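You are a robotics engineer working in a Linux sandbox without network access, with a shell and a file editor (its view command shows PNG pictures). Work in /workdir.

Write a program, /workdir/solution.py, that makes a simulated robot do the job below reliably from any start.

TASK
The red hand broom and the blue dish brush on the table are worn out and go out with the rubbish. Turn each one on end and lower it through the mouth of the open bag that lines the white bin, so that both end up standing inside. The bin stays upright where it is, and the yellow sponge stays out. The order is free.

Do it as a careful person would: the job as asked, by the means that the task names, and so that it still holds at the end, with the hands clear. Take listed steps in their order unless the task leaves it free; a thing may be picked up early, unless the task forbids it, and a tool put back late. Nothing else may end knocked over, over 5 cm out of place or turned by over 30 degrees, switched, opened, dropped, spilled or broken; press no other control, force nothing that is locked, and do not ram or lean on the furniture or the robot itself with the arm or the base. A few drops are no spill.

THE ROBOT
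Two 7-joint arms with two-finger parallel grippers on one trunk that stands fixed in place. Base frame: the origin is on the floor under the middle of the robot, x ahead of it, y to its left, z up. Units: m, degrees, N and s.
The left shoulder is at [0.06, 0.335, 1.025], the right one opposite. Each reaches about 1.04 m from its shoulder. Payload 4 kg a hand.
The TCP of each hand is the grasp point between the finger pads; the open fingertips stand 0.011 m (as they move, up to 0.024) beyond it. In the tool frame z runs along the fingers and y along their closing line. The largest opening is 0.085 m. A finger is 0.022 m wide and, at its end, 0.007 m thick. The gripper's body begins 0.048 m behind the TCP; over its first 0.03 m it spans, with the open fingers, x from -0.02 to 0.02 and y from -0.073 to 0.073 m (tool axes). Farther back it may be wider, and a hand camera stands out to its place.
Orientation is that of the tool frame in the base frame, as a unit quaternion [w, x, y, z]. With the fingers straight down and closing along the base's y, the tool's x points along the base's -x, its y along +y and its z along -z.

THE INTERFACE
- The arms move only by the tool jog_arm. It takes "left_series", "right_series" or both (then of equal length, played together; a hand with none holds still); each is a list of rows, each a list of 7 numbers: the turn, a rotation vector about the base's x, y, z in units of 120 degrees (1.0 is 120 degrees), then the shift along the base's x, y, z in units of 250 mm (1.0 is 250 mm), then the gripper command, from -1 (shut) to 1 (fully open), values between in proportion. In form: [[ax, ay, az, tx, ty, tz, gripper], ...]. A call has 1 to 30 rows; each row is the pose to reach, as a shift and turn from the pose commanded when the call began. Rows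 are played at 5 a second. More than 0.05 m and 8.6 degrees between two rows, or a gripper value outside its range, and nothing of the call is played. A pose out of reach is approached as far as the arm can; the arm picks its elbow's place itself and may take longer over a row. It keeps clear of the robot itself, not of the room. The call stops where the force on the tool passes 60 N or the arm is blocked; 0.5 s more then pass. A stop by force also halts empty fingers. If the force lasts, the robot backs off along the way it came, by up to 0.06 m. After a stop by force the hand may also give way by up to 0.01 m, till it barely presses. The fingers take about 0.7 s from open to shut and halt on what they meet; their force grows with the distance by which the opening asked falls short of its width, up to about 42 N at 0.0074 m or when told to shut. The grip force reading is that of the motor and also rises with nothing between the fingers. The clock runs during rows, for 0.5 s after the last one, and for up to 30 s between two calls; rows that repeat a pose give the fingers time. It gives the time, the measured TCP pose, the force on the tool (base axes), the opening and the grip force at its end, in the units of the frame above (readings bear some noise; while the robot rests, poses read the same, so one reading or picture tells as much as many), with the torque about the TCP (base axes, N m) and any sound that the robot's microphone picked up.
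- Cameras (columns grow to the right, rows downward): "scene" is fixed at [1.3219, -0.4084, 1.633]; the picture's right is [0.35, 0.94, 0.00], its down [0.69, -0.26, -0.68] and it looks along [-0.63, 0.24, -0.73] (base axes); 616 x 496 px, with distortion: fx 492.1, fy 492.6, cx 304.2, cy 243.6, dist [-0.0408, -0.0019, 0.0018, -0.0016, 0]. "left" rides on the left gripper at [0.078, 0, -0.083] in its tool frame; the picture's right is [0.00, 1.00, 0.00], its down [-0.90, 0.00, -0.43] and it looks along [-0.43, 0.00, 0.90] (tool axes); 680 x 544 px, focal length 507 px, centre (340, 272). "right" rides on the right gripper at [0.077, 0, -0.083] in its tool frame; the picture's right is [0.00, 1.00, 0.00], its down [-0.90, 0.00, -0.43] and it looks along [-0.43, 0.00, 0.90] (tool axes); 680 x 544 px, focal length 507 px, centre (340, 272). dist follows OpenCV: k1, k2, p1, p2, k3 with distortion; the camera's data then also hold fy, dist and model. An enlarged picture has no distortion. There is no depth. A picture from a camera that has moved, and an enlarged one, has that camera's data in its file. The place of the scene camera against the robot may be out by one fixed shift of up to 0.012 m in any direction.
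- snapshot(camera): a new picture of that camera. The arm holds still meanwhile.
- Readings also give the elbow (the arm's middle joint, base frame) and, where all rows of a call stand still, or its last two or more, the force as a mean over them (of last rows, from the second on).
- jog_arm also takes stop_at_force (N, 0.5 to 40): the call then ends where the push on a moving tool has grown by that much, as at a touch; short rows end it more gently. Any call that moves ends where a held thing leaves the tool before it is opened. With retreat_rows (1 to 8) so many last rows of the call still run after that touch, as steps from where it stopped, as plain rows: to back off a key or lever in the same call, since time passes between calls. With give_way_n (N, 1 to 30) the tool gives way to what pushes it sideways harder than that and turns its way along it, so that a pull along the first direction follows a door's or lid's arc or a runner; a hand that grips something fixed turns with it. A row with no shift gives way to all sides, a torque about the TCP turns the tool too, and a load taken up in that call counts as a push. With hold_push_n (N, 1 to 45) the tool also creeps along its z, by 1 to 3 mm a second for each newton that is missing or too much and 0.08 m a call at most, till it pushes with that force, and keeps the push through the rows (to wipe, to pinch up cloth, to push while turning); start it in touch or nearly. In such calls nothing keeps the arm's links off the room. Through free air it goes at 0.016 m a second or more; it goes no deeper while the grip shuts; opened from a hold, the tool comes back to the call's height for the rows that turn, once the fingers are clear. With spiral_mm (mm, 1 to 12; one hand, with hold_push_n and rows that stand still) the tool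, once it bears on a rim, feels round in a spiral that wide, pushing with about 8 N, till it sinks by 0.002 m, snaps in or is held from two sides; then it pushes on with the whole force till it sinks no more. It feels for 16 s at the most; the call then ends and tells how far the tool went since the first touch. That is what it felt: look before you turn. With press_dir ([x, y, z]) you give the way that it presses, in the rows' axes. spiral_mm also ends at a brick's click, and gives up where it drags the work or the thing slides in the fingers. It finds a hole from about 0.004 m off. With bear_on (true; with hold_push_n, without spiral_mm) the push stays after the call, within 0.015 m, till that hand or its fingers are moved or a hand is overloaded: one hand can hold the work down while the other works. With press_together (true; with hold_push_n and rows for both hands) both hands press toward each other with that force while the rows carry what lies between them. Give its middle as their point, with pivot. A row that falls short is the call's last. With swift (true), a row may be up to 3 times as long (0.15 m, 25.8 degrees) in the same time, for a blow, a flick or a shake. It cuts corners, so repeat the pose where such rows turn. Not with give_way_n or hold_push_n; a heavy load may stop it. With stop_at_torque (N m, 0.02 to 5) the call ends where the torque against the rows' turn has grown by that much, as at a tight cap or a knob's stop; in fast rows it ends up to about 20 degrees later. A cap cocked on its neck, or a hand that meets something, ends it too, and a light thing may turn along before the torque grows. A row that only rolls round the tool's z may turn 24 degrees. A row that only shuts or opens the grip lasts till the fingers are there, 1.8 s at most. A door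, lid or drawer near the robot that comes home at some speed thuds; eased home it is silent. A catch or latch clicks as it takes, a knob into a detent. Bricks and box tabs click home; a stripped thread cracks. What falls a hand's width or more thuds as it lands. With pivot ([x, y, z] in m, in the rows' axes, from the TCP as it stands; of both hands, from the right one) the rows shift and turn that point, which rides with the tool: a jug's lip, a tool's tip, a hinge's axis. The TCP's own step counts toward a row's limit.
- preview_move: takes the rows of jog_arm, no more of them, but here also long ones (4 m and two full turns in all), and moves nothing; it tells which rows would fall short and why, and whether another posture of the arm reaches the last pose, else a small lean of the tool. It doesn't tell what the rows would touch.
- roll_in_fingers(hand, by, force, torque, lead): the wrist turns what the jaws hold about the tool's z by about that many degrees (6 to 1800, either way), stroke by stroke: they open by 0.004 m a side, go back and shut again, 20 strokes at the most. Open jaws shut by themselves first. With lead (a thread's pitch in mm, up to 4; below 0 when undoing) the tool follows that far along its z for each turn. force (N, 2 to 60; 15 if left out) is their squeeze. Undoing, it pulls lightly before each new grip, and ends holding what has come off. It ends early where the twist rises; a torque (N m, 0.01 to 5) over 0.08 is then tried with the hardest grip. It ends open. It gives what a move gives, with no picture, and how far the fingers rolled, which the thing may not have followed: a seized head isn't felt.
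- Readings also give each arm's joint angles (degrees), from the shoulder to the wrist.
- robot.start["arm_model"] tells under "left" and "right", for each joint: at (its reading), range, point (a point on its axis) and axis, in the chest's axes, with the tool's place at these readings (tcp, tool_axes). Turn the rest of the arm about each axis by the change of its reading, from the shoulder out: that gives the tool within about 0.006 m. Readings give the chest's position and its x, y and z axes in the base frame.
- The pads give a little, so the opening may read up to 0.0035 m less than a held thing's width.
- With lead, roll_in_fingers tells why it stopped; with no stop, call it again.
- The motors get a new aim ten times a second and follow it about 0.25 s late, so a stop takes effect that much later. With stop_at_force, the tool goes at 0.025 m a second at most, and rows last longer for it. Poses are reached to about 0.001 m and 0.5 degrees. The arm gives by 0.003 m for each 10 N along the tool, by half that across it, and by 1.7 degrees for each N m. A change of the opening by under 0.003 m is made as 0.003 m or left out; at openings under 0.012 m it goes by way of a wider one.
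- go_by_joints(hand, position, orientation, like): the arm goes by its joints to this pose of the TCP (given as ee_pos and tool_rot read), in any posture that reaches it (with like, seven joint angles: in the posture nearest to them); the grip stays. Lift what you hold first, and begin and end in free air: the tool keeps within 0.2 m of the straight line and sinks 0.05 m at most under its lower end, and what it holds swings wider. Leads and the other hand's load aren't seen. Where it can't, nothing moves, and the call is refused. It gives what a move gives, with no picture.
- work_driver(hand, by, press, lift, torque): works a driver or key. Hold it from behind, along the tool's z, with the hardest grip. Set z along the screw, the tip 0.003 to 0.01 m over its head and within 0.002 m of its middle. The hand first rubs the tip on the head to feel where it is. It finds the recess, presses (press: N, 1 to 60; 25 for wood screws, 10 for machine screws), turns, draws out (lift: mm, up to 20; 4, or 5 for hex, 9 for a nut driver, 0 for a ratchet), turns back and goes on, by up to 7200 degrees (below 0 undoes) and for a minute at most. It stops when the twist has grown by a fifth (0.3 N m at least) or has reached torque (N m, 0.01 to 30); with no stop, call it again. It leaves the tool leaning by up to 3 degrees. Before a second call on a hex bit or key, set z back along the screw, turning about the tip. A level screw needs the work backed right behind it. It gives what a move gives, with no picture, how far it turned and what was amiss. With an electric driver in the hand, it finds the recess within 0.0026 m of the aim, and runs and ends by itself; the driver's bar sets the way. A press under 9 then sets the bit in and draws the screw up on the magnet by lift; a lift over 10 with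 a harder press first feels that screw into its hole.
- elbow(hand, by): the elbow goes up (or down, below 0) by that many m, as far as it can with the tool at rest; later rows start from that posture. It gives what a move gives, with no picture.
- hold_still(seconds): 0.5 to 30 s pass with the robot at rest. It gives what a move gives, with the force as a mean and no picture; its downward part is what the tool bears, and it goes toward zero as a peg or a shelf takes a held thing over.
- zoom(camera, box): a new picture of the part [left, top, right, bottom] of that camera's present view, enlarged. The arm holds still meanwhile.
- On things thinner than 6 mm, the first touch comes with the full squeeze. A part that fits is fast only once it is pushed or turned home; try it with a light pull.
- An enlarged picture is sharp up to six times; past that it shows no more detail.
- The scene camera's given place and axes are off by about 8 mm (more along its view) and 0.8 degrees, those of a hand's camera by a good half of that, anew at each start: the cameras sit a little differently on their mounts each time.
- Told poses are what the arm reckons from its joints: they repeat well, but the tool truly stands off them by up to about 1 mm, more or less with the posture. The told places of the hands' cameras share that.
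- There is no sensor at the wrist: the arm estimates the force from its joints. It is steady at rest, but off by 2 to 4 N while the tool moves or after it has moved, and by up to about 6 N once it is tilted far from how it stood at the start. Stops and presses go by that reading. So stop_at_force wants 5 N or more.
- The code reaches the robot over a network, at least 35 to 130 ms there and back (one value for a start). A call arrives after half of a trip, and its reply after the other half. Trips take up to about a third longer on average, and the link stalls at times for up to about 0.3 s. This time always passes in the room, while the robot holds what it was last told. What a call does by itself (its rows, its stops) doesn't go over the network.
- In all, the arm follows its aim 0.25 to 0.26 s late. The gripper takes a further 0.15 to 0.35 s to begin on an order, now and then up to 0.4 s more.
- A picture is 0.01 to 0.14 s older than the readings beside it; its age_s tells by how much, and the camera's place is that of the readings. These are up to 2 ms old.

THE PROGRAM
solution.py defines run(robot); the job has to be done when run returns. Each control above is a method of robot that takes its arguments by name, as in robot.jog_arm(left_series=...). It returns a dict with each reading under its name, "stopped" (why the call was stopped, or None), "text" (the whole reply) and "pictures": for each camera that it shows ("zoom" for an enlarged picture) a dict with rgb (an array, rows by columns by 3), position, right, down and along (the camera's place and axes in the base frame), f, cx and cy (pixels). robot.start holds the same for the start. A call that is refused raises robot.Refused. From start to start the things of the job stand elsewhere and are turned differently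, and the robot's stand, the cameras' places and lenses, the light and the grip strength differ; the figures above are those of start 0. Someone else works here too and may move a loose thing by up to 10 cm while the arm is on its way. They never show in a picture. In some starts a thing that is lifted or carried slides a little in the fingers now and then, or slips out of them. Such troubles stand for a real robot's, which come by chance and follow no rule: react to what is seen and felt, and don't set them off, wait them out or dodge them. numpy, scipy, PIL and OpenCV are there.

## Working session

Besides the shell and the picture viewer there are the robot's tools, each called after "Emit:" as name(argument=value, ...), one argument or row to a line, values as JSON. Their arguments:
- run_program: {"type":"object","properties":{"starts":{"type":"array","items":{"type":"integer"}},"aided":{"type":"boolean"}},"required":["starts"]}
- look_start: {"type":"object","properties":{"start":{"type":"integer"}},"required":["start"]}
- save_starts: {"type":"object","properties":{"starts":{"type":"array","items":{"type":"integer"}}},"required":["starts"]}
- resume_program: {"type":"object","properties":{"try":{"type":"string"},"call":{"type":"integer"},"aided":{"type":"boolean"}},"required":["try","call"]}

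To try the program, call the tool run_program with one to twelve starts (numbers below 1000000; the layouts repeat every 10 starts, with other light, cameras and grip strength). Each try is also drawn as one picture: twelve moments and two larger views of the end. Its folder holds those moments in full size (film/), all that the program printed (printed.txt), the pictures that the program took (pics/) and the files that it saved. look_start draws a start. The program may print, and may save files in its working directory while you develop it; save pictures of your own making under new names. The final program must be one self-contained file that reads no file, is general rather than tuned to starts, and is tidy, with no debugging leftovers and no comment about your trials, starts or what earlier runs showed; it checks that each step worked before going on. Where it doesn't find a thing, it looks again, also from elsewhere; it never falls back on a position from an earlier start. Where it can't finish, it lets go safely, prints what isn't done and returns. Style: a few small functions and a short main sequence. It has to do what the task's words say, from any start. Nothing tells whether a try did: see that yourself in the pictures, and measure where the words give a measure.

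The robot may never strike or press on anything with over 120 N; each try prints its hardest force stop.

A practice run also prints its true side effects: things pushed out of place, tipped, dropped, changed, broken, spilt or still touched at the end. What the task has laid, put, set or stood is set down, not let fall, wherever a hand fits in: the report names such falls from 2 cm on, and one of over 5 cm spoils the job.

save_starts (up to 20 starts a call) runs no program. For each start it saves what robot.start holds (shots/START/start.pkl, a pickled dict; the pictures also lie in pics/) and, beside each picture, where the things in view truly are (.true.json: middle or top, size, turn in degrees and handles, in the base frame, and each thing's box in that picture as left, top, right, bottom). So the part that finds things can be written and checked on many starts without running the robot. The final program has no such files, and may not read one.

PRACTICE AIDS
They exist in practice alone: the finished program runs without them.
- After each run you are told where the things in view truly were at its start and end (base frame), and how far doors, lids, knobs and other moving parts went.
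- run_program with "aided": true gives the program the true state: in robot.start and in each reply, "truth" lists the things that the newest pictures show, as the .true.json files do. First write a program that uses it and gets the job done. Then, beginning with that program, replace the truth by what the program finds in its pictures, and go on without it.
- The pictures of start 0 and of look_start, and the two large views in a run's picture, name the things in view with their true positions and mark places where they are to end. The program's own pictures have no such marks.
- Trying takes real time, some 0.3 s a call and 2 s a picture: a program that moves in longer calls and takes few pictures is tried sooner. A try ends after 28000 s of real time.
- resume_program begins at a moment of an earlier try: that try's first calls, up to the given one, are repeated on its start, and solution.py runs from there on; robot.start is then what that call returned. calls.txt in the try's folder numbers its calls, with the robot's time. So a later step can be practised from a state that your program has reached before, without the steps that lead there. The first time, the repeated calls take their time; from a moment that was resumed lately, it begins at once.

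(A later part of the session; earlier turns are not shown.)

```bash
cd /workdir; ls dev; wc -l dev/p*.py; cat dev/build.sh; cat dev/p1_model.py
```

```text
a1.py
a1head.py
a2.py
a3.py
a4.py
bak044
base.py
build.sh
c1.py
c2.py
cam.py
data.py
dbg.py
e1.py
e2.py
feas.py
final_040.py
final_044.py
fits.py
mm.py
mont.py
old1
old_p1.py
old_p2.py
p1_model.py
p2_plan.py
p3_vision.py
p4_rig.py
p5_job.py
rels.py
relset.py
runpics.py
s_cal.py
s_drop.py
s_fit.py
s_lik.py
s_rel.py
s_rel2.py
s_rel3.py
s_shape.py
s_shape2.py
shape.py
sim.py
sim2.py
slips.py
spy.py
t_51.py
t_60.py
t_all.py
t_alpha.py
t_ax.py
t_bin.py
t_cal.py
t_cal2.py
t_cls.py
t_de.py
t_dead.py
t_eval.py
t_hand.py
t_inb2.py
t_inb3.py
t_inbin.py
t_ins.py
t_ins2.py
t_ins3.py
t_ins4.py
t_ins5.py
t_ins6.py
t_mc.py
t_plan.py
t_rake.py
t_rake2.py
t_rec.py
t_route.py
t_sc.py
t_slide.py
t_some.py
t_stand.py
t_sw.py
t_tab.py
t_tool.py
v_bare.py
v_mask.py
x_drag.py
x_fall.py
x_lift.py
x_reach.py
x_stress.py
x_where.py
  226 dev/p1_model.py
  305 dev/p2_plan.py
  263 dev/p3_vision.py
   95 dev/p4_rig.py
  282 dev/p5_job.py
 1171 total
#!/bin/bash
cd /workdir/dev
if [ "$1" = final ]; then cat p1_model.py p2_plan.py p3_vision.py p4_rig.py p5_job.py | grep -v 'DEBUG' > ../solution.py
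else cat p1_model.py p2_plan.py p3_vision.py p4_rig.py p5_job.py dbg.py $@ > ../solution.py; fi
python3 -m py_compile ../solution.py && wc -l ../solution.py
"""Stand the red hand broom and the blue dish brush on end in the lined bin.

Each tool is taken at a slant by the end of its handle, so that the hand can follow it through
the mouth of the bag and set it down on the bottom. A tool that cannot be taken like that is
first laid down again, turned, on a free part of the table; one that no hand can grasp at all is
drawn into the open with the fingertips.
"""
from contextlib import contextmanager, suppress
from dataclasses import dataclass, field, replace
from functools import partial
from itertools import product

import cv2
import numpy as np
from scipy.spatial.transform import Rotation
from scipy.special import expit

# ---------------------------------------------------------------- shapes (m); balls are x, y, z, r

TABLE_Z, BOTTOM_Z, RIM_Z = 0.75, 0.754, 1.11
MOUTH = np.array([0.131, 0.096])                   # inner half sizes of the bin at its rim
CORNERS = np.array(list(product((1, -1), repeat=2)))
NOOKS = CORNERS * (0.11, 0.075)                    # where a handle rests in a corner of the bin
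TAPER, CORNER, CUFF = 0.028, 0.035, 0.014
WORK_AREA = np.array([[0.63, -0.53], [1.0, 0.53]])  # the part of the table that things are laid on
FALL_AREA = np.array([[0.58, -0.64], [0.96, 0.64]])  # the part from which they can be picked up again
SIDE_WALL_Y = -0.70
UP = np.array([0.0, 0.0, 1.0])
HANDS = ("left", "right")
CAMERAS = {"left": 0.002, "right": 0.002, "scene": 0.02}   # how far each may sit off its told place
RNG = np.random.default_rng(0)


def chain(*knots, step):
    """Balls in a row through the given ones."""
    runs = [np.linspace(a, b, int(np.linalg.norm(np.subtract(a, b)[:3]) / step) + 1, endpoint=False)
            for a, b in zip(knots, knots[1:])]
    return np.vstack(runs + [knots[-1]])


def mirrored(balls):
    return np.vstack([balls, np.multiply(balls, [1, -1, 1, 1])])


def hand_balls(opening):
    y = opening / 2
    side = [(0.008, y + 0.004, 0.02, 0.0035), (-0.008, y + 0.004, 0.02, 0.0035), (0, y + 0.005, 0.003, 0.012),
            (0, y + 0.01, -0.016, 0.015), (0, y / 2 + 0.033, -0.037, 0.017), (0, y / 4 + 0.044, -0.057, 0.018),
            (0, 0.053, -0.078, 0.018), (0, 0.02, -0.075, 0.025), (0.065, 0.033, -0.154, 0.018)]
    camera = [(0.081, 0, -0.1, 0.02), (0.055, 0, -0.115, 0.01), (0.065, 0, -0.154, 0.018), (-0.04, 0, -0.103, 0.021)]
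    wrist = chain((0, 0, -0.125, 0.04), (0, 0, -0.275, 0.04), (0, 0, -0.31, 0.055), step=0.026)
    return np.vstack([mirrored(side), camera, wrist])


@dataclass(eq=False)
class Tool:
    """A brush in its own frame: x runs from the handle to the head, the bristles point along -z."""
    name: str
    colour: str
    ribs: list             # rows of balls that, with their mirror images, make up the plastic
    bristles: np.ndarray
    rolls: tuple           # how it can be rolled when it lies on the table
    handle_end: tuple      # where it is held to be put into the bin
    holds: list            # where it can be held to be laid down again, the best first
    poise: float           # the slope toward its bristles at which it balances on its head
    leans: bool            # whether it needs a corner of the bin to stay on end
    pose: np.ndarray = None
    misses: list = field(default_factory=list)   # poses in which the fingers did not find it

    def __post_init__(self):
        self.plastic = mirrored(np.vstack([chain(*rib, step=0.007) for rib in self.ribs]))
        self.balls = np.vstack([mirrored(chain(*rib, step=0.03)) for rib in self.ribs] + [self.bristles])

    def propped(self):
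        """Whether it leans on something and does not lie."""
        return bool(abs(self.pose[2, 0]) > 0.35)

    def rest(self, roll):
        """The pose in which it lies on the table with that roll, heading along x."""
        poses = pose(turn=euler("YX", np.arange(-15, 15), roll))
        poses = raised(poses, TABLE_Z - lowest(placed(poses, self.balls)))
        return poses[placed(poses, self.balls)[..., 2].mean(-1).argmin()]


def new_tools():
    circle = np.array([(np.cos(a), np.sin(a), 0, 0) for a in np.radians(range(0, 360, 45))])
    dish = Tool("dish brush", "blue",
                [[(-0.118, 0, -0.0102, 0.0102), (-0.1, 0.003, -0.01, 0.0085), (-0.05, 0.0025, -0.006, 0.0093),
                  (0, 0.0005, 0.005, 0.008), (0.05, 0.001, 0.0133, 0.007), (0.098, 0.004, 0.0103, 0.0085)],
                 list((0.0955, 0, 0.0085, 0.008) + 0.0125 * circle[:5])],
                (0.097, 0, -0.01, 0.01) + 0.015 * circle,
                (0, 100, -100, 150, -150), (-0.095, 0, -0.009),
                [(0.015, 0, 0.008), (-0.04, 0, -0.003), (0.06, 0, 0.013), (-0.095, 0, -0.009)], 0.11, True)
    broom = Tool("hand broom", "red",
                 [[(-0.136, 0, 0.029, 0.006), (-0.12, 0.002, 0.028, 0.009), (-0.002, 0.002, 0.021, 0.0095)],
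                  [(-0.014, 0.009, 0.015, 0.008), (0.1, 0.009, 0.015, 0.008), (0.133, 0.005, 0.015, 0.008)]],
                 np.vstack([chain((0, 0, z, 0.018), (0.124, 0, z, 0.018), step=0.03) for z in (-0.021, 0)]),
                 (0, 90, -90, 180), (-0.104, 0, 0.027),
                 [(-0.045, 0, 0.023), (0.03, 0, 0.012), (-0.11, 0, 0.027), (0.1, 0, 0.012)], 0.09, False)
    return [dish, broom]


# ---------------------------------------------------------------- geometry; poses are 4 x 4 matrices

def pose(position=(0, 0, 0), turn=np.eye(3)):
    position = np.asarray(position, float)
    out = np.zeros(np.broadcast_shapes(position.shape[:-1], np.shape(turn)[:-2]) + (4, 4))
    out[..., :3, :3], out[..., :3, 3], out[..., 3, 3] = turn, position, 1
    return out


def about(axis, degrees):
    """Turns about a unit axis."""
    k, angle = np.cross(np.eye(3), axis), np.radians(degrees)[..., None, None]
    return np.eye(3) + np.sin(angle) * k + (1 - np.cos(angle)) * (k @ k)


def euler(axes, *degrees):
    """Turns about the named axes of the moving frame, one after the other."""
    turn = np.eye(3)
    for axis, angle in zip(axes, degrees):
        turn = turn @ about(np.eye(3)["XYZ".index(axis)], angle)
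    return turn


def placed(frame, balls):
    """Balls or points given in a frame (or in many), in the base frame."""
    balls = np.atleast_2d(balls)
    centres = balls[:, :3] @ np.swapaxes(frame[..., :3, :3], -1, -2) + frame[..., None, :3, 3]
    return np.concatenate([centres, np.broadcast_to(balls[:, 3:], centres.shape[:-1] + (balls.shape[1] - 3,))], -1)


def place_of(frame):
    """x, y and heading."""
    return frame[0, 3], frame[1, 3], np.degrees(np.arctan2(frame[1, 0], frame[0, 0]))


def lowest(balls):
    return (balls[..., 2] - balls[..., 3]).min(-1)


def raised(frame, height):
    return pose(np.multiply.outer(height, UP)) @ frame


def apart(a, b):
    """Distance (m) and angle (degrees) between two poses."""
    turn = Rotation.from_matrix(a[:3, :3] @ b[:3, :3].T)
    return np.linalg.norm(a[:3, 3] - b[:3, 3]), np.degrees(turn.magnitude())


def on_table(point):
    return 0.48 < point[0] < 1.25 and abs(point[1]) < 0.78


def excess(x):
    return np.maximum(x, 0)


def beyond_lining(points, bin_pose):
    """How far points lie outside the bin's inner wall, measured level; below 0 inside."""
    local = np.abs((points[..., :2] - bin_pose[:2, 3]) @ bin_pose[:2, :2])
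    inset = TAPER * np.clip((RIM_Z - points[..., 2]) / (RIM_Z - BOTTOM_Z), 0, 1)
    u, v = (local[..., i] - MOUTH[i] + inset + CORNER for i in (0, 1))
    return np.hypot(excess(u), excess(v)) + np.minimum(np.maximum(u, v), 0) - CORNER


def gap_to_bin(balls, bin_pose, keep="outside"):
    """The room that balls have, if they are to stay outside the bin, inside it, or just off its wall."""
    out, above = beyond_lining(balls, bin_pose), balls[..., 2] - RIM_Z
    level = {"outside": out - CUFF, "inside": -out, "wall": np.maximum(out - CUFF, -out)}[keep]
    return np.where(above > 0, np.hypot(excess(level), above), np.maximum(level, above)) - balls[..., 3]


def gap_between(balls, others):
    squares = (balls[..., :3] ** 2).sum(-1)[..., None] - 2 * balls[..., :3] @ others[:, :3].T + (others[:, :3] ** 2).sum(-1)
    return (np.sqrt(excess(squares)) - others[:, 3]).min(-1, initial=1.0) - balls[..., 3]


@dataclass
class Room:
    """What an arm has to keep clear of."""
    bin_pose: np.ndarray
    things: np.ndarray

    def gap(self, balls):
        wall = balls[..., 1] - balls[..., 3] - SIDE_WALL_Y
        return np.min([wall, gap_to_bin(balls, self.bin_pose), gap_between(balls, self.things)], (0, -1))


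class Arm:
    """Kinematics of one arm, for many postures (degrees) at once."""

    def __init__(self, hand, start):
        model = {key: np.array(value) for key, value in start["arm_model"][hand].items()}
        chest = pose(start["chest position"], np.transpose(start["chest axes"]))
        self.hand, self.side = hand, 1 if hand == "left" else -1
        self.zero, self.points = model["at"], placed(chest, model["point"])
        self.axes = [chest[:3, :3] @ axis / np.linalg.norm(axis) for axis in model["axis"]]
        self.tool = chest @ pose(model["tcp"], Rotation.from_matrix(model["tool_axes"].T).as_matrix())
        self.low, self.high = model["range"].T + [[15, 10, 15, 10, 15, 8, 12], [-15, -10, -15, -6, -15, -8, -12]]

    def reach(self, q):
        """The tool's pose and the elbow's place."""
        frame = np.eye(4)
        for i, (axis, point) in enumerate(zip(self.axes, self.points)):
            turn = about(axis, q[..., i] - self.zero[i])
            frame = frame @ pose(point - turn @ point, turn)
            if i == 3:
                elbow = placed(frame, point)[..., 0, :]
        return frame @ self.tool, elbow

    def body(self, q, opening):
        """The tool's pose, and the hand and forearm as balls."""
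        tool, elbow = self.reach(q)
        balls = placed(tool, hand_balls(opening))
        share = np.linspace(0.2, 1, 5)[:, None]
        forearm = balls[..., -1:, :] * (1 - share) + np.insert(elbow, 3, 0.055, -1)[..., None, :] * share
        return tool, np.concatenate([balls, forearm], -2)

    def overrun(self, q):
        return excess(q - self.high) + excess(self.low - q)

    def usual(self, swivel=0, roll=0):
        """A posture with the elbow up, to start a search from."""
        return np.array([-swivel, 25, self.side * 1.2 * swivel, 75, 0, 55, roll], float)
```

```bash
cd /workdir; cat dev/p2_plan.py
```

```text
# ---------------------------------------------------------------- planning

WIDEST, OPEN, RELEASE, HOLDING = 0.085, 0.066, 0.044, 0.024     # finger openings
LIFT, DRAG = 0.06, 0.11                           # how high a tool is lifted; how far it is dragged
MARGIN = 0.014                                    # the room a hand needs
W = float(__import__('os').environ.get('W', .2))
LONGEST_REACH = 0.725                             # from the shoulder to the wrist


class Trouble(Exception):
    """A step that did not work."""


class DeadEnd(Trouble):
    """A trouble that trying again does not mend."""


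def joined(*parts):
    """Residuals side by side; the first part gives the number of guesses."""
    return np.concatenate([part.reshape(parts[0].shape[:2] + (-1,)) for part in parts], -1)


def descend(residuals, q, rounds=40):
    """Damped least squares from many guesses at once; gives the results and their costs."""
    q = np.array(q, float)
    unit = np.eye(q.shape[1])
    nudges = np.vstack([0 * unit[0], 0.01 * unit])[:, None, :]
    r, damping = residuals(q + nudges), np.full(len(q), 1e-5)
    for _ in range(rounds):
        slope = np.moveaxis(r[1:] - r[0], 0, 1) / 0.01
        normal = slope @ np.swapaxes(slope, 1, 2) + damping[:, None, None] * unit
        trial = q - np.linalg.solve(normal, slope @ r[0][..., None])[..., 0]
        r_trial = residuals(trial + nudges)
        better = (r_trial[0] ** 2).sum(-1) < (r[0] ** 2).sum(-1)
        q[better], r[:, better] = trial[better], r_trial[:, better]
        damping *= np.where(better, 0.4, 5)
    return q, (r[0] ** 2).sum(-1)


def posture_for(arm, target, seeds=None):
    """A posture with a high elbow that puts the tool at the target, or None."""
    if seeds is None:
        seeds = [arm.usual(swivel, roll) for swivel, roll in product((-35, 0, 35), (-140, 0, 140))]

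    def residuals(q):
        tool, elbow = arm.reach(q)
        return joined((tool - target)[..., :3, :] * [0.2, 0.2, 0.2, 1], 0.01 * arm.overrun(q),
                      0.02 * (elbow[..., 2] - 1.45), 1e-5 * q)

    q, cost = descend(residuals, seeds)
    best = q[cost.argmin()]
    distance, angle = apart(arm.reach(best)[0], target)
    return best if distance < 0.003 and angle < 1.5 and arm.overrun(best).max() < 2 else None


def within_reach(arm, tools):
    wrist = tools[..., :3, 3] - 0.31 * tools[..., :3, 2]
    return np.linalg.norm(wrist - arm.points[1], axis=-1) < LONGEST_REACH


def hover(grasp):
    """The pose above and behind a grasp from which the hand sees the handle and comes down."""
    return pose(0.055 * UP - 0.07 * grasp[..., :3, 2]) @ grasp


def grasps(tool, spot, pitches, camera_sides, skews=(0,), depth=0.0):
    """Hand poses on a spot of the handle, the best first. Pitch is the angle from the fingers' line to the head."""
    point = placed(tool.pose, spot)[0] - depth * UP
    rolls = (0, 12, -12, 22, -22, 32, -32) + (60, -60, 90, -90, 120, -120, 150, -150, 180) * tool.propped()
    skew, roll, pitch, side = np.transpose(list(product(skews, rolls, pitches, camera_sides)))
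    turn = euler("ZYXYZ", place_of(tool.pose)[2] + skew, -np.degrees(np.arcsin(tool.pose[2, 0])), roll, 90 + pitch, side)
    poses = pose(point - 0.003 * turn[:, :, 2], turn)
    lift = excess(TABLE_Z + 0.0015 - lowest(placed(poses, hand_balls(OPEN))))
    poses = raised(poses, lift)
    astride = gap_between(placed(poses, hand_balls(OPEN)), placed(tool.pose, tool.balls)).min(-1) > 0.003
    return poses[astride & (lift <= max(0.013, min(0.018, lift[0] + 0.002)))]


def hold_of(tool, grasp):
    """The tool's pose in the hand once the pads have turned it square to their closing line."""
    along, across = grasp[:3, 1] @ tool.pose[:3, 0], grasp[:3, 1] @ np.cross(UP, tool.pose[:3, 0])
    skew = np.degrees(np.arctan2(along * np.sign(across), abs(across) + 1e-6))
    return np.linalg.inv(pose(grasp[:3, 3], about(UP, skew) @ grasp[:3, :3])) @ tool.pose


def free_grasps(arm, poses, room, opening=OPEN):
    """Which of the grasps are in reach and leave the hand room, on the way down too."""
    way = np.stack([poses, hover(poses), raised(poses, LIFT)])
    balls = placed(way, hand_balls(opening))
    return (within_reach(arm, way) & (room.gap(balls) > MARGIN) & (lowest(balls) > TABLE_Z - 0.002)).all(0)


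def approach(arm, grasp, room, opening=OPEN):
    """The posture above a grasp from which the arm can come down to it, or None."""
    low = posture_for(arm, grasp)
    high = None if low is None else posture_for(arm, hover(grasp), [low])
    if high is not None and room.gap(arm.body(np.array([low, high]), opening)[1]).min() > MARGIN - 0.002:
        return high
    return None


def end_grasps(tool):
    """Grasps that point the tool away from the hand's camera, as the way into the bin needs it."""
    if placed(tool.pose, tool.handle_end)[0, 2] > TABLE_Z + 0.04:
        return grasps(tool, tool.handle_end, (54, 47), (0,), depth=0.0095)
    return grasps(tool, tool.handle_end, (43, 49, 55), (0,))


def plan_end_grasp(arm, tool, room):
    """A grasp on the end of the handle with the posture above it, or None."""
    poses = end_grasps(tool)
    for grasp in poses[free_grasps(arm, poses, room)]:
        q = approach(arm, grasp, room)
        if q is not None:
            return grasp, q
    return None


def ways_to_lie(tool):
    """The tool as it lies or, if it leans on something, as it could be laid down."""
    x, y, heading = place_of(tool.pose)
    spot = pose([x, y, 0], euler("Z", heading))
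    return [replace(tool, pose=spot @ tool.rest(roll)) for roll in tool.rolls] if tool.propped() else [tool]


def better_places(arm, lying, next_grasp, room):
    """Poses on the table in which the arm can take a lying tool by the given grasp, the best first."""
    low, high = WORK_AREA
    x, y, heading = np.transpose(list(product(np.arange(low[0], 0.82, 0.03), np.arange(low[1], high[1], 0.04), range(-180, 180, 15))))
    turn = (heading - place_of(lying.pose)[2] + 180) % 360 - 180
    moves = pose(np.column_stack([x, y, 0 * x]), euler("Z", turn)) @ pose(-lying.pose[:3, 3] * [1, 1, 0])
    balls = placed(moves @ lying.pose, lying.balls)
    feet = balls[:, balls[0, :, 2] - balls[0, :, 3] < TABLE_Z + 0.012, :2]
    room_left = np.minimum(room.gap(balls), room.gap(placed(moves @ next_grasp, hand_balls(OPEN))))
    good = ((feet > low) & (feet < high)).all((1, 2)) & (room_left > 0.04)
    good[good] = free_grasps(arm, pose([0.02, 0, 0]) @ moves[good] @ next_grasp, room)
    cost = np.hypot(x - lying.pose[0, 3], y - lying.pose[1, 3]) + 2 * excess(0.08 - room_left) + np.abs(x - 0.68)
    cost += 0.001 * (np.abs(turn) + np.abs(heading) + 5 * excess(np.abs(heading) - 60))
    return moves[good][np.argsort(cost[good])] @ lying.pose


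def plan_relaying(arms, tool, places, room):
    """A way to lay the tool at one of the places: the arm, its grasp and posture, and the same for the new place; or None."""
    for skews, hold, arm in product([(0,), (22, -22, 42, -42)], tool.holds, arms):
        poses = grasps(tool, hold, (90, 75, 105, 60, 120, 45, 135, 32, 148), (0, 180), skews)
        for grasp in poses[free_grasps(arm, poses, room)][:30]:
            targets = places[:300] @ np.linalg.inv(hold_of(tool, grasp))
            targets = targets[free_grasps(arm, targets, room)][:3]
            q = approach(arm, grasp, room) if len(targets) else None
            for target in () if q is None else targets:
                q_new = approach(arm, target, room)
                if q_new is not None and np.abs(q_new - q).max() < 230:
                    return arm, grasp, q, target, q_new
    return None


def touches(tool):
    """Hand poses in which the shut fingertips just rest on the tool, near the table."""
    balls, fingers = placed(tool.pose, tool.balls), hand_balls(0)
    spots = placed(tool.pose, tool.holds + [tool.bristles[:, :3].mean(0)])
    spot, heading, pitch = np.transpose(list(product(range(len(spots)), range(-90, 91, 10), (30, 40, 50, 62, 75))))
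    turn = euler("ZYZ", heading, 90 + pitch, 180)
    poses = pose(spots[spot] - turn @ fingers[1, :3], turn)
    for _ in range(10):
        gaps = gap_between(placed(poses, fingers), balls)
        poses = raised(poses, excess(-gaps.min(-1)))
    return poses[(gaps[:, 1] < 0.003) & (gaps.min(-1) > -0.001) & (poses[:, 2, 3] < TABLE_Z + 0.1)]


def plan_dragging(arm, tool, room):
    """A way to draw the tool toward the open table under the fingertips: the touch, the posture above it and the shift; or None."""
    poses = touches(tool)
    poses = poses[free_grasps(arm, poses, room, 0)]
    index, heading = np.divmod(np.arange(18 * len(poses)), 18)
    shifts = pose(DRAG * euler("Z", 20 * heading)[..., 0])
    poses, ends, drawn = poses[index], shifts @ poses[index], placed(shifts @ tool.pose, tool.balls)
    good = free_grasps(arm, ends, room, 0) & (drawn[..., 0].min(-1) > FALL_AREA[0, 0]) & (gap_to_bin(drawn, room.bin_pose).min(-1) > 0)
    cost = np.linalg.norm(drawn[..., :2].mean(-2) - [0.7, 0.36 * arm.side], axis=-1) + 3 * excess(0.02 - room.gap(drawn))
    cost += 0.3 * np.linalg.norm(poses[:, :2, 3] - tool.pose[:2, 3], axis=-1) + 0.03 * poses[:, 2, 2]
    for i in np.flatnonzero(good)[np.argsort(cost[good])][:60]:
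        q = approach(arm, poses[i], room, 0)
        if q is not None and approach(arm, ends[i], room, 0) is not None:
            return poses[i], q, shifts[i]
    return None


def sprawl_risk(foot, lean):
    """The chance that a tool let go in the bin ends flat, from its foot and its lean off balance (bin's frame).

    Its handle settles in the corner that it leans to, and its foot slides away if that corner is far."""
    settles = expit(CORNERS * lean[..., None, :] / 0.022).prod(-1)
    slides = expit((np.linalg.norm(NOOKS - foot[..., None, :], axis=-1) - 0.146) / 0.009)
    return (settles * slides).sum(-1)


def plan_insertion(arm, tool, held, bin_pose, contents, near=None):
    """Postures from above the mouth down to the bottom of the bin, the gap left under the tool, and a cost.

    The last part goes straight down, so that the tool stands as planned even if it touches early."""
    head, tail = tool.balls[:, 0].max(), tool.balls[:, 0].min()
    ends = [(head, 0, 0.01), (tail, 0, 0.01 + tool.poise * (head - tail))]
    nook, facing = np.repeat(NOOKS, 5, 0), euler("Z", 4 * [-80, -40, 0, 40, 80])[:, :, 0]

    def stance(frame):
        foot, top = np.moveaxis(placed(np.linalg.inv(bin_pose) @ frame @ held, ends), -2, 0)
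        return foot, (top - foot) / (head - tail)

    def rough(q):
        frame = arm.reach(q)[0]
        foot, axis = stance(frame)
        return joined(foot - (BOTTOM_Z + 0.13) * UP, 0.1 * (axis - UP), 0.04 * (frame[..., :3, 2] - facing),
                      0.02 * arm.overrun(q), 1e-4 * q[..., [2, 4, 6]])

    def fit(q, height, margin):
        frame, body = arm.body(q, RELEASE)
        load = placed(frame @ held, tool.balls)
        gaps = np.concatenate([gap_to_bin(body, bin_pose, "wall"), gap_to_bin(load, bin_pose, "inside") + 0.005], -1)
        crowding = excess(0.03 - gap_between(np.concatenate([body, load], -2), contents))
        foot, axis = stance(frame)
        return foot[..., :2], axis[..., :2], joined(excess(margin - gaps), 12 * excess(0.012 - gaps), 4 * (lowest(load) - height),
                                                    crowding, 0.02 * arm.overrun(q))

    def standing(q):
        foot, lean, common = fit(q, BOTTOM_Z, 0.022)
        return joined(common, 0.4 * (lean - tool.leans * 0.8 * nook), 0.35 * (foot - 0.2 * nook), 1e-4 * q[..., [2, 4, 6]])

    def leaning(q):
        foot, lean, common = fit(q, BOTTOM_Z, 0.022)
        return joined(common, W * np.sqrt(sprawl_risk(foot, lean)), 0.05 * lean, 1e-4 * q[..., [2, 4, 6]])

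    seeds = descend(rough, [arm.usual()] * len(nook))[0]
    if near is not None:
        seeds[::5] = near
    q, cost = descend(standing, seeds, rounds=60)
    if tool.leans:
        q, cost = descend(leaning, q, rounds=60)
    cost = np.sqrt(cost)
    best = (cost if near is None else cost + 2e-4 * np.abs(q - near).max(-1)).argmin()
    DEBUG.update(corner=nook[best], costs=cost.reshape(4, -1).min(1), stance=fit(q[None, best:best + 1], 0, 0)[:2])
    path, last = [q[best]], arm.reach(q[best])[0]
    bottom = lowest(placed(last @ held, tool.balls))
    for rise in np.linspace(0, RIM_Z + 0.04 - bottom, 14)[1:]:
        def rising(q):
            foot, lean, common = fit(q, bottom + rise, np.interp(rise, (0.06, 0.15), (0.022, 0.035)))
            return joined(common, 8e-4 * (q - path[-1]), 0.03 * lean, 0.1 * foot * (rise > 0.25),
                          (arm.reach(q)[0] - raised(last, rise)) * (rise < 0.07))

        path.append(descend(rising, [path[-1]], rounds=20)[0][0])
    return np.array(path[::-1]), bottom - BOTTOM_Z, cost[best]


def fall_risk(load, room):
    """The chance that a carried tool, should it slip, would leave the table, get out of reach or hit something.

    On end it topples any way. Held level it falls straight from a small height, but from higher up it swings far back."""
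    axis, middle = load[..., 0, :3] - load[..., -1, :3], load[..., :3].mean(-2)
    axis /= np.linalg.norm(axis, axis=-1, keepdims=True)
    height, level, steep = excess(lowest(load) - TABLE_Z)[..., None], axis[..., :2], axis[..., 2:] ** 2
    landing = middle[..., :2] + (0.15 * steep + 0.15 * height) * level
    scatter = np.hypot(0.02 + 0.08 * steep + 0.15 * height * (1 - steep / 2), 0.22 * np.tanh(height / 0.2) * level * (1 - steep))
    margins = np.array([landing - FALL_AREA[0], FALL_AREA[1] - landing])
    astray = (0.5 - 0.5 * np.tanh(margins / scatter)).sum((0, -1))
    aside = np.minimum(beyond_lining(load, room.bin_pose), gap_between(load * [1, 1, 0, 1], room.things * [1, 1, 0, 1]))
    return astray + 0.25 * (1 - np.tanh(aside / scatter.mean(-1, keepdims=True))).mean(-1)


def plan_route(arm, q0, q1, room, load=None):
    """Postures from q0 to q1 that keep clear of the room; a load (balls, tool frame) is carried where it would fall safely."""
    share, waves = np.linspace(0, 1, 25)[:, None], np.arange(1, 4 if load is None else 7)
    line, bends = q0 + share * (q1 - q0), np.sin(np.pi * share * waves) / waves

    def judge(shape):
        path = line + bends @ shape.reshape(shape.shape[:-1] + (-1, 7))
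        frame, balls = arm.body(path, OPEN if load is None else HOLDING)
        risk = 0 * path[..., 0]
        if load is not None:
            carried = placed(frame, load)
            strides = np.linalg.norm(np.gradient(frame, axis=-3) * [0.2, 0.2, 0.2, 1], axis=(-1, -2))
            risk, balls = strides * fall_risk(carried, room), np.concatenate([balls, carried], -2)
        gap = np.minimum(room.gap(balls), lowest(balls) - TABLE_Z + 0.015)
        return path, gap, joined(np.diff(path, axis=-2) / 55, 22 * excess(0.055 - gap), 10 * np.sqrt(risk), 0.2 * arm.overrun(path))

    for spread in (12, 25, 45):
        shapes = spread * np.linspace(0, 1, 200)[:, None] * RNG.standard_normal((200, 7 * len(waves)))
        shapes = shapes[np.argsort((judge(shapes[None])[2][0] ** 2).sum(-1))[:3]]
        shapes, cost = descend(lambda shape: judge(shape)[2], shapes, rounds=20)
        path, gap = (part[0, cost.argmin()] for part in judge(shapes[None])[:2])
        DEBUG.update(rc=cost)
        if gap.min() > min(0.025, gap[0] - 0.004, gap[-1] - 0.004):
            return path
    raise Trouble(f"no free way for the {arm.hand} arm")


def lookout(arm, aside=0.0):
    """The posture in which the hand waits, high up, and its camera sees the table."""
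    return posture_for(arm, pose([0.48, (0.36 + aside) * arm.side, 1.36], euler("ZYZ", (100 * aside - 12) * arm.side, 128, 180)))


def over_bin(arm, bin_pose):
    """A posture in which the hand's camera sees the bottom of the bin, or None."""
    dx, dy, _ = bin_pose[:3, 3] - arm.points[1]
    heading = pose(bin_pose[:3, 3], euler("Z", np.degrees(np.arctan2(dy, dx))))
    return posture_for(arm, heading @ pose([-0.08, 0, RIM_Z + 0.1], euler("YZ", 136, 180)))
```

```bash
cd /workdir; cat dev/p3_vision.py
```

```text
# ---------------------------------------------------------------- seeing

SUP, LEANS, GAIN = eval(__import__('os').environ.get('S', '150, (110, 165, -70), 1.6'))
CLEAR = 12      # the least contrast at which the bin counts as found


class View:
    """A picture as log tones, freed of distortion; `error` is how far its camera may sit off (m)."""

    def __init__(self, picture, error, shift=0.0):
        lens = np.array([[picture["f"], 0, picture["cx"]], [0, picture.get("fy", picture["f"]), picture["cy"]], [0, 0, 1]])
        rgb = cv2.undistort(np.ascontiguousarray(picture["rgb"]), lens, np.array(picture.get("dist", np.zeros(5)), float))
        self.tones = np.log(cv2.GaussianBlur(rgb.astype(np.float32), (0, 0), 0.9) + 3)
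        self.matrix = lens @ np.array([picture["right"], picture["down"], picture["along"]])
        self.position, self.error = np.array(picture["position"]) + shift, error

    def doubt(self, point):
        """How far off a point may appear (m)."""
        return np.hypot(self.error, 0.008 * np.linalg.norm(point - self.position))

    def sample(self, image, points):
        """What the image holds where the points appear; nan outside it."""
        u, v, depth = np.moveaxis((points[..., :3] - self.position) @ self.matrix.T, -1, 0)
        u, v = (np.rint(w / np.maximum(depth, 1e-3)).astype(int) for w in (u, v))
        seen = (depth > 0.01) & (u >= 0) & (v >= 0) & (u < image.shape[1]) & (v < image.shape[0])
        return np.where(seen, image[v * seen, u * seen], np.nan)

    def rays(self, pixels):
        rays = np.insert(np.asarray(pixels, float), 2, 1, -1) @ np.linalg.inv(self.matrix).T
        return rays / np.linalg.norm(rays, axis=-1, keepdims=True)

    def on_level(self, pixels, height):
        rays = self.rays(pixels)
        return self.position + rays * (height - self.position[2]) / np.minimum(rays[..., 2:], -1e-3)


def camera_shift(sights):
    """How far a hand's camera sits off its told place (tool frame), from views of its open fingertips."""
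    y, tip = 0.0427, 0.0097
    edges = [(np.linspace((0.011, y + 0.002, tip), (0.011, y + 0.0055, tip), 5), (1, 0, 0.7)),
             (np.linspace((0.007, y, tip), (-0.007, y, tip), 6), (0, -1, 0)),
             (np.linspace((-0.011, y, tip - 0.005), (-0.011, y, -0.012), 6), (0, -1, 0)),
             (np.linspace((0.011, y + 0.007, tip - 0.002), (0.011, y + 0.007, tip - 0.006), 3), (0, 1, 0))]
    sides = np.array([np.vstack([(edge + np.multiply(normal, step)) * [1, side, 1] for edge, normal in edges for side in (1, -1)])
                      for step in (1, -1)])
    edge, normal = sides.mean(0), (sides[0] - sides[1]) / 2
    shift = np.zeros(3)
    for step, count in ((0.0014, 15), (0.0005, 5)):
        shifts = shift + step * np.array(list(product(range(-count, count + 1), repeat=3)))
        scores = -(shifts ** 2).sum(-1) / 0.015 ** 2
        for (view, hand), channel in product(sights, (0, 2)):
            outside, inside = (view.sample(view.tones[..., channel], placed(hand, edge + side * 0.8 * step * normal) - (shifts @ hand[:3, :3].T)[:, None])
                               for side in (1, -1))
            scores = scores + np.nansum(np.minimum(np.abs(outside - inside), 0.3), -1)
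        shift = shifts[scores.argmax()]
    return shift


def rim_line(offset):
    """Points round the bin's mouth, that far outside its inner edge, in the bin's frame."""
    half, radius = MOUTH - CORNER, CORNER + offset
    quarter = [(x, half[1] + radius) for x in np.linspace(0.01, half[0], 5)] + [half + 0.707 * radius] \
        + [(half[0] + radius, y) for y in np.linspace(0.01, half[1], 4)]
    return np.insert(np.vstack([np.multiply(quarter, signs) for signs in product((1, -1), repeat=2)]), 2, RIM_Z, 1)


def cuff_contrast(views, places):
    """How well the bag's dark cuff shows if the bin stands at x, y, heading."""
    frames = pose(places * [1, 1, 0], euler("Z", places[:, 2]))
    inner, cuff, outer = (placed(frames, rim_line(CUFF * share)).astype(np.float32) for share in (-0.5, 0.5, 1.5))
    total = 0
    for view in views:
        inside, dark, outside = (view.sample(view.tones[..., 0], line) for line in (inner, cuff, outer))
        near_side = ((inner - cuff) * (cuff - view.position)).sum(-1) > 0
        steps = np.clip([outside - dark, (inside - dark) * near_side], 0, 0.35)
        total = total + np.nansum(steps, (0, -1)) * 0.0045 / view.doubt(cuff.mean((0, 1)))
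    return total


def find_bin(views, middle=(0.83, 0), reach=(0.28, 0.5)):
    """The bin's pose and how clearly it shows."""
    places = np.array(list(product(*(np.arange(m - r, m + r, 0.012) for m, r in zip(middle, reach)), range(0, 180, 10))))
    scores = cuff_contrast(views, places)
    place = places[scores.argmax()]
    for steps in ((0.004, 0.004, 2.5), (0.003, 0.003, 1.2)):
        places = place + np.array(list(product(range(-5, 6), repeat=3))) * steps
        scores = cuff_contrast(views, places)
        place = np.average(places, 0, (scores / max(scores.max(), 1e-9)) ** 12 + 1e-9)
    return pose(place * [1, 1, 0], euler("Z", place[2])), scores.max()


def patches(view, colour, dim=False):
    """The mask of a colour, and the outlines of its largest patches. In a dim place, dark parts need less of the colour."""
    r, g, b = np.moveaxis(view.tones, -1, 0)
    green = g - np.maximum(r, b)
    tint = {"blue": b - r - 2 * excess(green), "red": 0.75 * (r - g - 0.7 * excess(g - b)), "green": 1.5 * green}[colour]
    contrast = cv2.morphologyEx(cv2.blur(tint, (3, 3)), cv2.MORPH_TOPHAT, np.ones((101, 101)))
    contrast[dim & (g < cv2.blur(g, (41, 41)))] *= GAIN
    core = cv2.erode(tint, np.ones((3, 3)))
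    sure = (core > max(0.29, 0.6 * core.max())) | ((core > 0) & (contrast > 1.1))
    likely = (tint > max(0.16, 0.4 * core.max())) | ((tint > -0.4) & (contrast > 0.72))
    _, labels = cv2.connectedComponents(cv2.morphologyEx(np.uint8(likely), cv2.MORPH_CLOSE, np.ones((5, 5))))
    mask = np.uint8(np.isin(labels, labels[sure]) & (labels > 0))
    close_up = cv2.dilate(cv2.distanceTransform(mask, cv2.DIST_L2, 3), np.ones((201, 201))) > 32
    mask = np.where(close_up, cv2.morphologyEx(mask, cv2.MORPH_OPEN, np.ones((17, 17))), mask)
    outlines = sorted(cv2.findContours(mask, cv2.RETR_EXTERNAL, cv2.CHAIN_APPROX_NONE)[0], key=len, reverse=True)
    size = np.array(mask.shape[::-1])
    outlines = [line[((line > 2) & (line < size - 3)).all(-1)] for line in outlines[:5]]
    return mask, [line for line in outlines if len(line) > 24]


def behind_bristles(tool, balls, sight):
    """Which balls of the plastic the bristles hide from an eye that lies that way (tool's frame)."""
    ahead = balls[..., :3] + 0.018 * sight / np.linalg.norm(sight, axis=-1, keepdims=True)
    return gap_between(np.insert(ahead, 3, 0, -1), tool.bristles) < 0


def sightings(tool, views, wanted, dim=False):
    """The views that show the tool's colour, each with its mask and the wanted outlines."""
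    found = [(view, *patches(view, tool.colour, dim)) for view in views]
    found = [(view, mask, [line for line in lines if wanted(view, line)]) for view, mask, lines in found]
    return [sighting for sighting in found if sighting[2]]


def through_mouth(view, line, bin_pose):
    return view.position[2] > RIM_Z and np.median(beyond_lining(view.on_level(line, RIM_Z), bin_pose)) < 0.005


def passes_by(point, view, line):
    return np.linalg.norm(np.cross(point - view.position, view.rays(line)), axis=-1).min() < 0.15


def fit_tool(tool, seen, guesses, gap=None, propped=False):
    """The pose in which the tool matches its outlines best, or None if too little of it shows there.

    A guess is a pose, a frame in which it may shift and turn, by about how much (m, degrees), and a handicap.
    For a tool at rest, `gap` tells the room that balls have: it cannot go through a wall and, if propped, its top is at one.
    A tool in the hand is half hidden and glares, so there the close view counts for less."""
    if not seen or not guesses:
        return None
    seen = [(view, mask, np.vstack(lines)) for view, mask, lines in seen]
    guesses, centres, spread, handicap = map(np.array, zip(*guesses))
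    rays = np.array([view.rays(line[np.linspace(0, len(line) - 1, 70).astype(int)]) for view, _, line in seen])
    eyes = np.array([view.position for view, _, _ in seen])
    play = np.array([[view.doubt(guesses[0, :3, 3])] for view, _, _ in seen])
    trust, ragged = (np.maximum(0.6, 0.0028 / play), 0.35) if gap else (0.6, 0.7)
    weights = np.minimum([[len(line) / 400] for _, _, line in seen], trust)
    relative = np.linalg.inv(centres) @ guesses

    def unpack(p):
        step = p[..., :6] * spread
        frames = centres @ pose(step[..., :3], euler("ZYX", step[..., 5], step[..., 4], step[..., 3])) @ relative
        return frames, p[..., 6:].reshape(p.shape[:-1] + (-1, 3)) * play

    def misfit(p, scale):
        frames, shifts = unpack(p)
        turn, balls = frames[..., :3, :3], tool.plastic
        along = rays @ turn[..., None, :, :]
        feet = ((eyes + shifts - frames[..., None, :3, 3]) @ turn)[..., None, :]
        feet = feet - (feet * along).sum(-1, keepdims=True) * along
        squares = (balls[:, :3] ** 2).sum(-1) - 2 * feet[0] @ balls[:, :3].T - (along[0] @ balls[:, :3].T) ** 2
        nearest = balls[(np.sqrt(excess(squares + (feet[0] ** 2).sum(-1, keepdims=True))) - balls[:, 3]).argmin(-1)]
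        gaps = np.linalg.norm(np.cross(nearest[..., :3] - feet, along), axis=-1) - nearest[..., 3]
        inside = np.where(behind_bristles(tool, nearest, -along[0]), ragged, 0.7)
        parts = [weights * gaps / np.hypot(gaps, scale) * np.where(gaps < 0, inside, 1), p]
        if propped:
            balls = placed(frames, tool.balls)
            parts.append(SUP * (gap(balls) + np.max(balls[..., 2], -1, keepdims=True) - balls[..., 2]).min(-1))
        return joined(*parts)

    p = np.zeros((len(guesses), 6 + 3 * len(seen)))
    for scale in (0.025, 0.008, 0.003):
        p, cost = descend(lambda p: misfit(p, scale), p, rounds=9)
    frames, shifts = unpack(p)
    shown = np.array([view.sample(mask, placed(frames, tool.plastic)[..., :3] - shift[:, None])
                      for (view, mask, _), shift in zip(seen, np.moveaxis(shifts, 1, 0))])
    hidden = np.array([behind_bristles(tool, tool.plastic, placed(np.linalg.inv(frames), eye) - tool.plastic[:, :3]) for eye in eyes])
    agreed = np.where(hidden, 0.8 * (shown >= 0), shown > 0).max(0).mean(-1)
    missing = (weights ** 2 * ((shown == 0) & ~hidden).mean(-1)).sum(0)
    score = cost + handicap - 15 * agreed + 6 * missing
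    if gap:
        balls = placed(frames, tool.balls)
        score += 200 * excess(-0.025 - np.minimum(gap(balls), gap_between(balls, np.insert(eyes, 3, 0.08, 1))).min(-1))
        score += sum(4 * (np.abs(balls - placed(miss, tool.balls)).max((1, 2)) < 0.012) for miss in tool.misses)
    best = score.argmin()
    cover = (shown[:, best] > 0).any(0).mean()
    DEBUG.update(cost=cost, score=score, cover=cover, best=best, frames=frames, p=p)
    return frames[best] if cover > 0.3 else None


def lying_guess(frame, handicap):
    return frame, pose(frame[:3, 3], euler("Z", place_of(frame)[2])), (0.03, 0.1, 0.001, 5, 0.5, 40), handicap


def lying_guesses(tool, view, line):
    """The tool along a patch on the table, in each way it can lie, with either of its ends at either end of the patch."""
    for roll in tool.rolls:
        rest = tool.rest(roll)
        x, _, z, _ = placed(rest, tool.plastic).T
        points = view.on_level(line, z.mean())[:, :2]
        middle = points.mean(0)
        direction = np.linalg.svd(points - middle, full_matrices=False)[2][0]
        for (dx, dy), end in product((direction, -direction), (min, max)):
            spot = pose([*middle, 0], euler("Z", np.degrees(np.arctan2(dy, dx))))
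            yield lying_guess(spot @ pose([0.95 * end((points - middle) @ (dx, dy)) - end(x), 0, 0]) @ rest, roll != 0)


def standing_guesses(tool, spot, headings, leans, handicap=0):
    """The tool on end at a spot, where it may swing about its foot."""
    for angles in product(headings, leans, (0, 120, 240)):
        frame = spot @ pose(turn=euler("ZYX", *angles))
        frame = raised(frame, BOTTOM_Z - lowest(placed(frame, tool.balls)))
        foot = min(placed(frame, tool.balls), key=lambda ball: ball[2])
        yield frame, pose(foot[:3]), (0.07, 0.07, 0.004, 25, 25, 90), handicap


def find_on_table(tool, views, bin_pose):
    """Where the tool lies or stands on the table or leans on the bin, or None; where it was last seen is the likeliest place."""
    seen = sightings(tool, views, lambda view, line: not through_mouth(view, line, bin_pose))
    guesses = [] if tool.pose is None else [lying_guess(tool.pose, 4 * tool.propped() - 3)]
    for view, line in [(view, line) for view, _, lines in seen for line in lines[:2]]:
        low, high = (view.on_level(line, TABLE_Z + height).mean(0) for height in (0.02, 0.12))
        if on_table(low):
            guesses += lying_guesses(tool, view, line)
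        if beyond_lining(high, bin_pose) < 0.15:
            dx, dy, _ = bin_pose[:3, 3] - high
            guesses += standing_guesses(tool, pose(high), [np.degrees(np.arctan2(dy, dx))], (110, -70), 4)
        elif on_table(high):
            guesses += standing_guesses(tool, pose(high), [0], (90,), 4)
    found = fit_tool(tool, seen, guesses, lambda balls: gap_to_bin(balls, bin_pose))
    return found if found is not None and on_table(found[:3, 3]) else None


def find_in_hand(tool, views, hand, held):
    """The tool's pose in the frame of the hand, where the pads may have rolled it or let it slide or swing; or None."""
    pivot = pose(min(tool.plastic[:, :3], key=lambda point: np.linalg.norm(placed(held, point))) * [1, 0, 1])
    squaring = (np.degrees(np.arctan2(held[1, 2], held[1, 1])) + np.arange(0, 360, 90)) % 360 - 180
    guesses = [(hand @ pose(turn=euler("Y", swing)) @ held @ pivot @ pose(turn=euler("X", roll)) @ np.linalg.inv(pivot),
                hand, (0.008, 0.001, 0.008, 4, 15, 4), abs(swing) / 7 + (roll / 60) ** 2)
               for swing, roll in product((0, -20, 20, -45, 45), (0, *squaring))]
    found = fit_tool(tool, sightings(tool, views, partial(passes_by, (hand @ held)[:3, 3])), guesses)
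    return None if found is None else np.linalg.inv(hand) @ found


def find_in_bin(tool, views, bin_pose):
    """Where the tool stands or lies in the bin, or None."""
    seen = sightings(tool, views, lambda view, line: through_mouth(view, line, bin_pose), dim=True)
    guesses = list(standing_guesses(tool, bin_pose, (35, 145, 215, 325), LEANS))
    found = fit_tool(tool, seen, guesses, lambda balls: gap_to_bin(balls, bin_pose, "inside"), tool.leans)
    return found if found is not None and beyond_lining(placed(found, tool.balls), bin_pose).max() < 0.025 else None


def find_sponge(views):
    """Balls round the sponge's green top, or None."""
    for view in sorted(views, key=lambda v: v.error):
        for line in patches(view, "green")[1][:1]:
            points = view.on_level(line[::len(line) // 10], TABLE_Z + 0.03)
            middle = points.mean(0)
            if on_table(middle) and 0.06 < np.ptp(points, axis=0).max() < 0.15:
                return np.insert(middle + 0.8 * (points - middle) - 0.01 * UP, 3, 0.01, 1)
    return None
```

```bash
cd /workdir; cat dev/p4_rig.py
```

```text
# ---------------------------------------------------------------- moving

class Rig:
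    """The robot with its newest readings."""

    def __init__(self, robot):
        self.robot, self.state = robot, dict(robot.start)
        self.arms = [Arm(hand, robot.start) for hand in HANDS]
        self.command, self.shifts = dict.fromkeys(HANDS, 1.0), {}

    def call(self, control, **arguments):
        try:
            reply = getattr(self.robot, control)(**arguments)
        except self.robot.Refused as refusal:
            raise Trouble(f"{control} was refused: {refusal}") from refusal
        self.state.update(reply)
        return reply

    def picture(self, camera):
        return self.call("snapshot", camera=camera)["pictures"][camera]

    def calibrate(self, arm, start_pose):
        """Learns where the hand's camera sits, from the open fingers before two backgrounds."""
        pictures = self.robot.start["pictures"][arm.hand], self.picture(arm.hand)
        self.shifts[arm] = camera_shift([(View(picture, 0), hand) for picture, hand in zip(pictures, (start_pose, self.tool(arm)))])

    def look(self):
        shifts = {arm.hand: self.tool(arm)[:3, :3] @ shift for arm, shift in self.shifts.items()}
        return [View(self.picture(camera), error, shifts.get(camera, 0.0)) for camera, error in CAMERAS.items()]

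    def tool(self, arm):
        w, x, y, z = self.state[f"{arm.hand}_tool_rot"]
        return pose(self.state[f"{arm.hand}_ee_pos"], Rotation.from_quat([x, y, z, w]).as_matrix())

    def joints(self, arm):
        return np.array(self.state[f"{arm.hand}_joint angles"])

    def holding(self, arm):
        return self.command[arm.hand] < 0 and 0.005 < self.state[f"{arm.hand}_grip_width"] < 0.045 \
            and self.state[f"{arm.hand}_gripper_force"] > 5

    def fingers(self, arm, opening):
        command = 2 * opening / WIDEST - 1
        if command != self.command[arm.hand]:
            self.command[arm.hand] = command
            self.call("jog_arm", **{f"{arm.hand}_series": [[0.0] * 6 + [command]] * 3})

    def glide(self, arm, poses, pace=1.0, **options):
        """Moves through the poses in straight lines; gives the reason if the arm was stopped."""
        poses = list(poses)
        for _ in range(20):
            origin = here = self.tool(arm)
            rows = []
            while poses and len(rows) < 20:
                distance, angle = apart(here, poses[0])
                steps = max(1, int(np.ceil(max(distance / 0.04, angle / 8) / pace)))
                turn = Rotation.from_matrix(poses[0][:3, :3] @ here[:3, :3].T).as_rotvec() / steps
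                here = pose(here[:3, 3] + (poses[0] - here)[:3, 3] / steps, Rotation.from_rotvec(turn).as_matrix() @ here[:3, :3])
                turned = Rotation.from_matrix(here[:3, :3] @ origin[:3, :3].T).as_rotvec(degrees=True)
                rows.append(np.r_[turned / 120, (here - origin)[:3, 3] / 0.25, self.command[arm.hand]].tolist())
                poses = poses[1:] if steps == 1 else poses
            stopped = self.call("jog_arm", **{f"{arm.hand}_series": rows}, **options)["stopped"]
            if stopped:
                return stopped
            distance, angle = apart(self.tool(arm), here)
            if distance > 0.02 or angle > 8:
                return f"fell short by {distance:.3f} m and {angle:.0f} degrees"
            if not poses:
                break
        return None

    def take_posture(self, arm, q):
        """Swings the elbow to where it was planned, if the arm has chosen another place for it and there is a way."""
        if np.abs(self.joints(arm) - q).max() > 15:
            target = arm.reach(q)[0]
            x, y, z, w = Rotation.from_matrix(target[:3, :3]).as_quat().tolist()
            with suppress(Trouble):
                self.call("go_by_joints", hand=arm.hand, position=target[:3, 3].tolist(), orientation=[w, x, y, z], like=q.tolist())

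    def move(self, arm, poses, pace=0.6, **options):
        """A glide that has to get there."""
        stopped = self.glide(arm, poses, pace, **options)
        if stopped:
            raise Trouble(f"the {arm.hand} arm stopped: {stopped}")

    def travel(self, arm, q, room, load=None):
        """Takes the arm through free air to a posture."""
        path = plan_route(arm, self.joints(arm), q, room, load)
        for part in (path[2:13:2], path[14::2]):
            self.move(arm, arm.reach(part)[0], 1.0)
            self.take_posture(arm, part[-1])
        if load is not None and not self.holding(arm):
            raise Trouble(f"the {arm.hand} hand lost its load")
```

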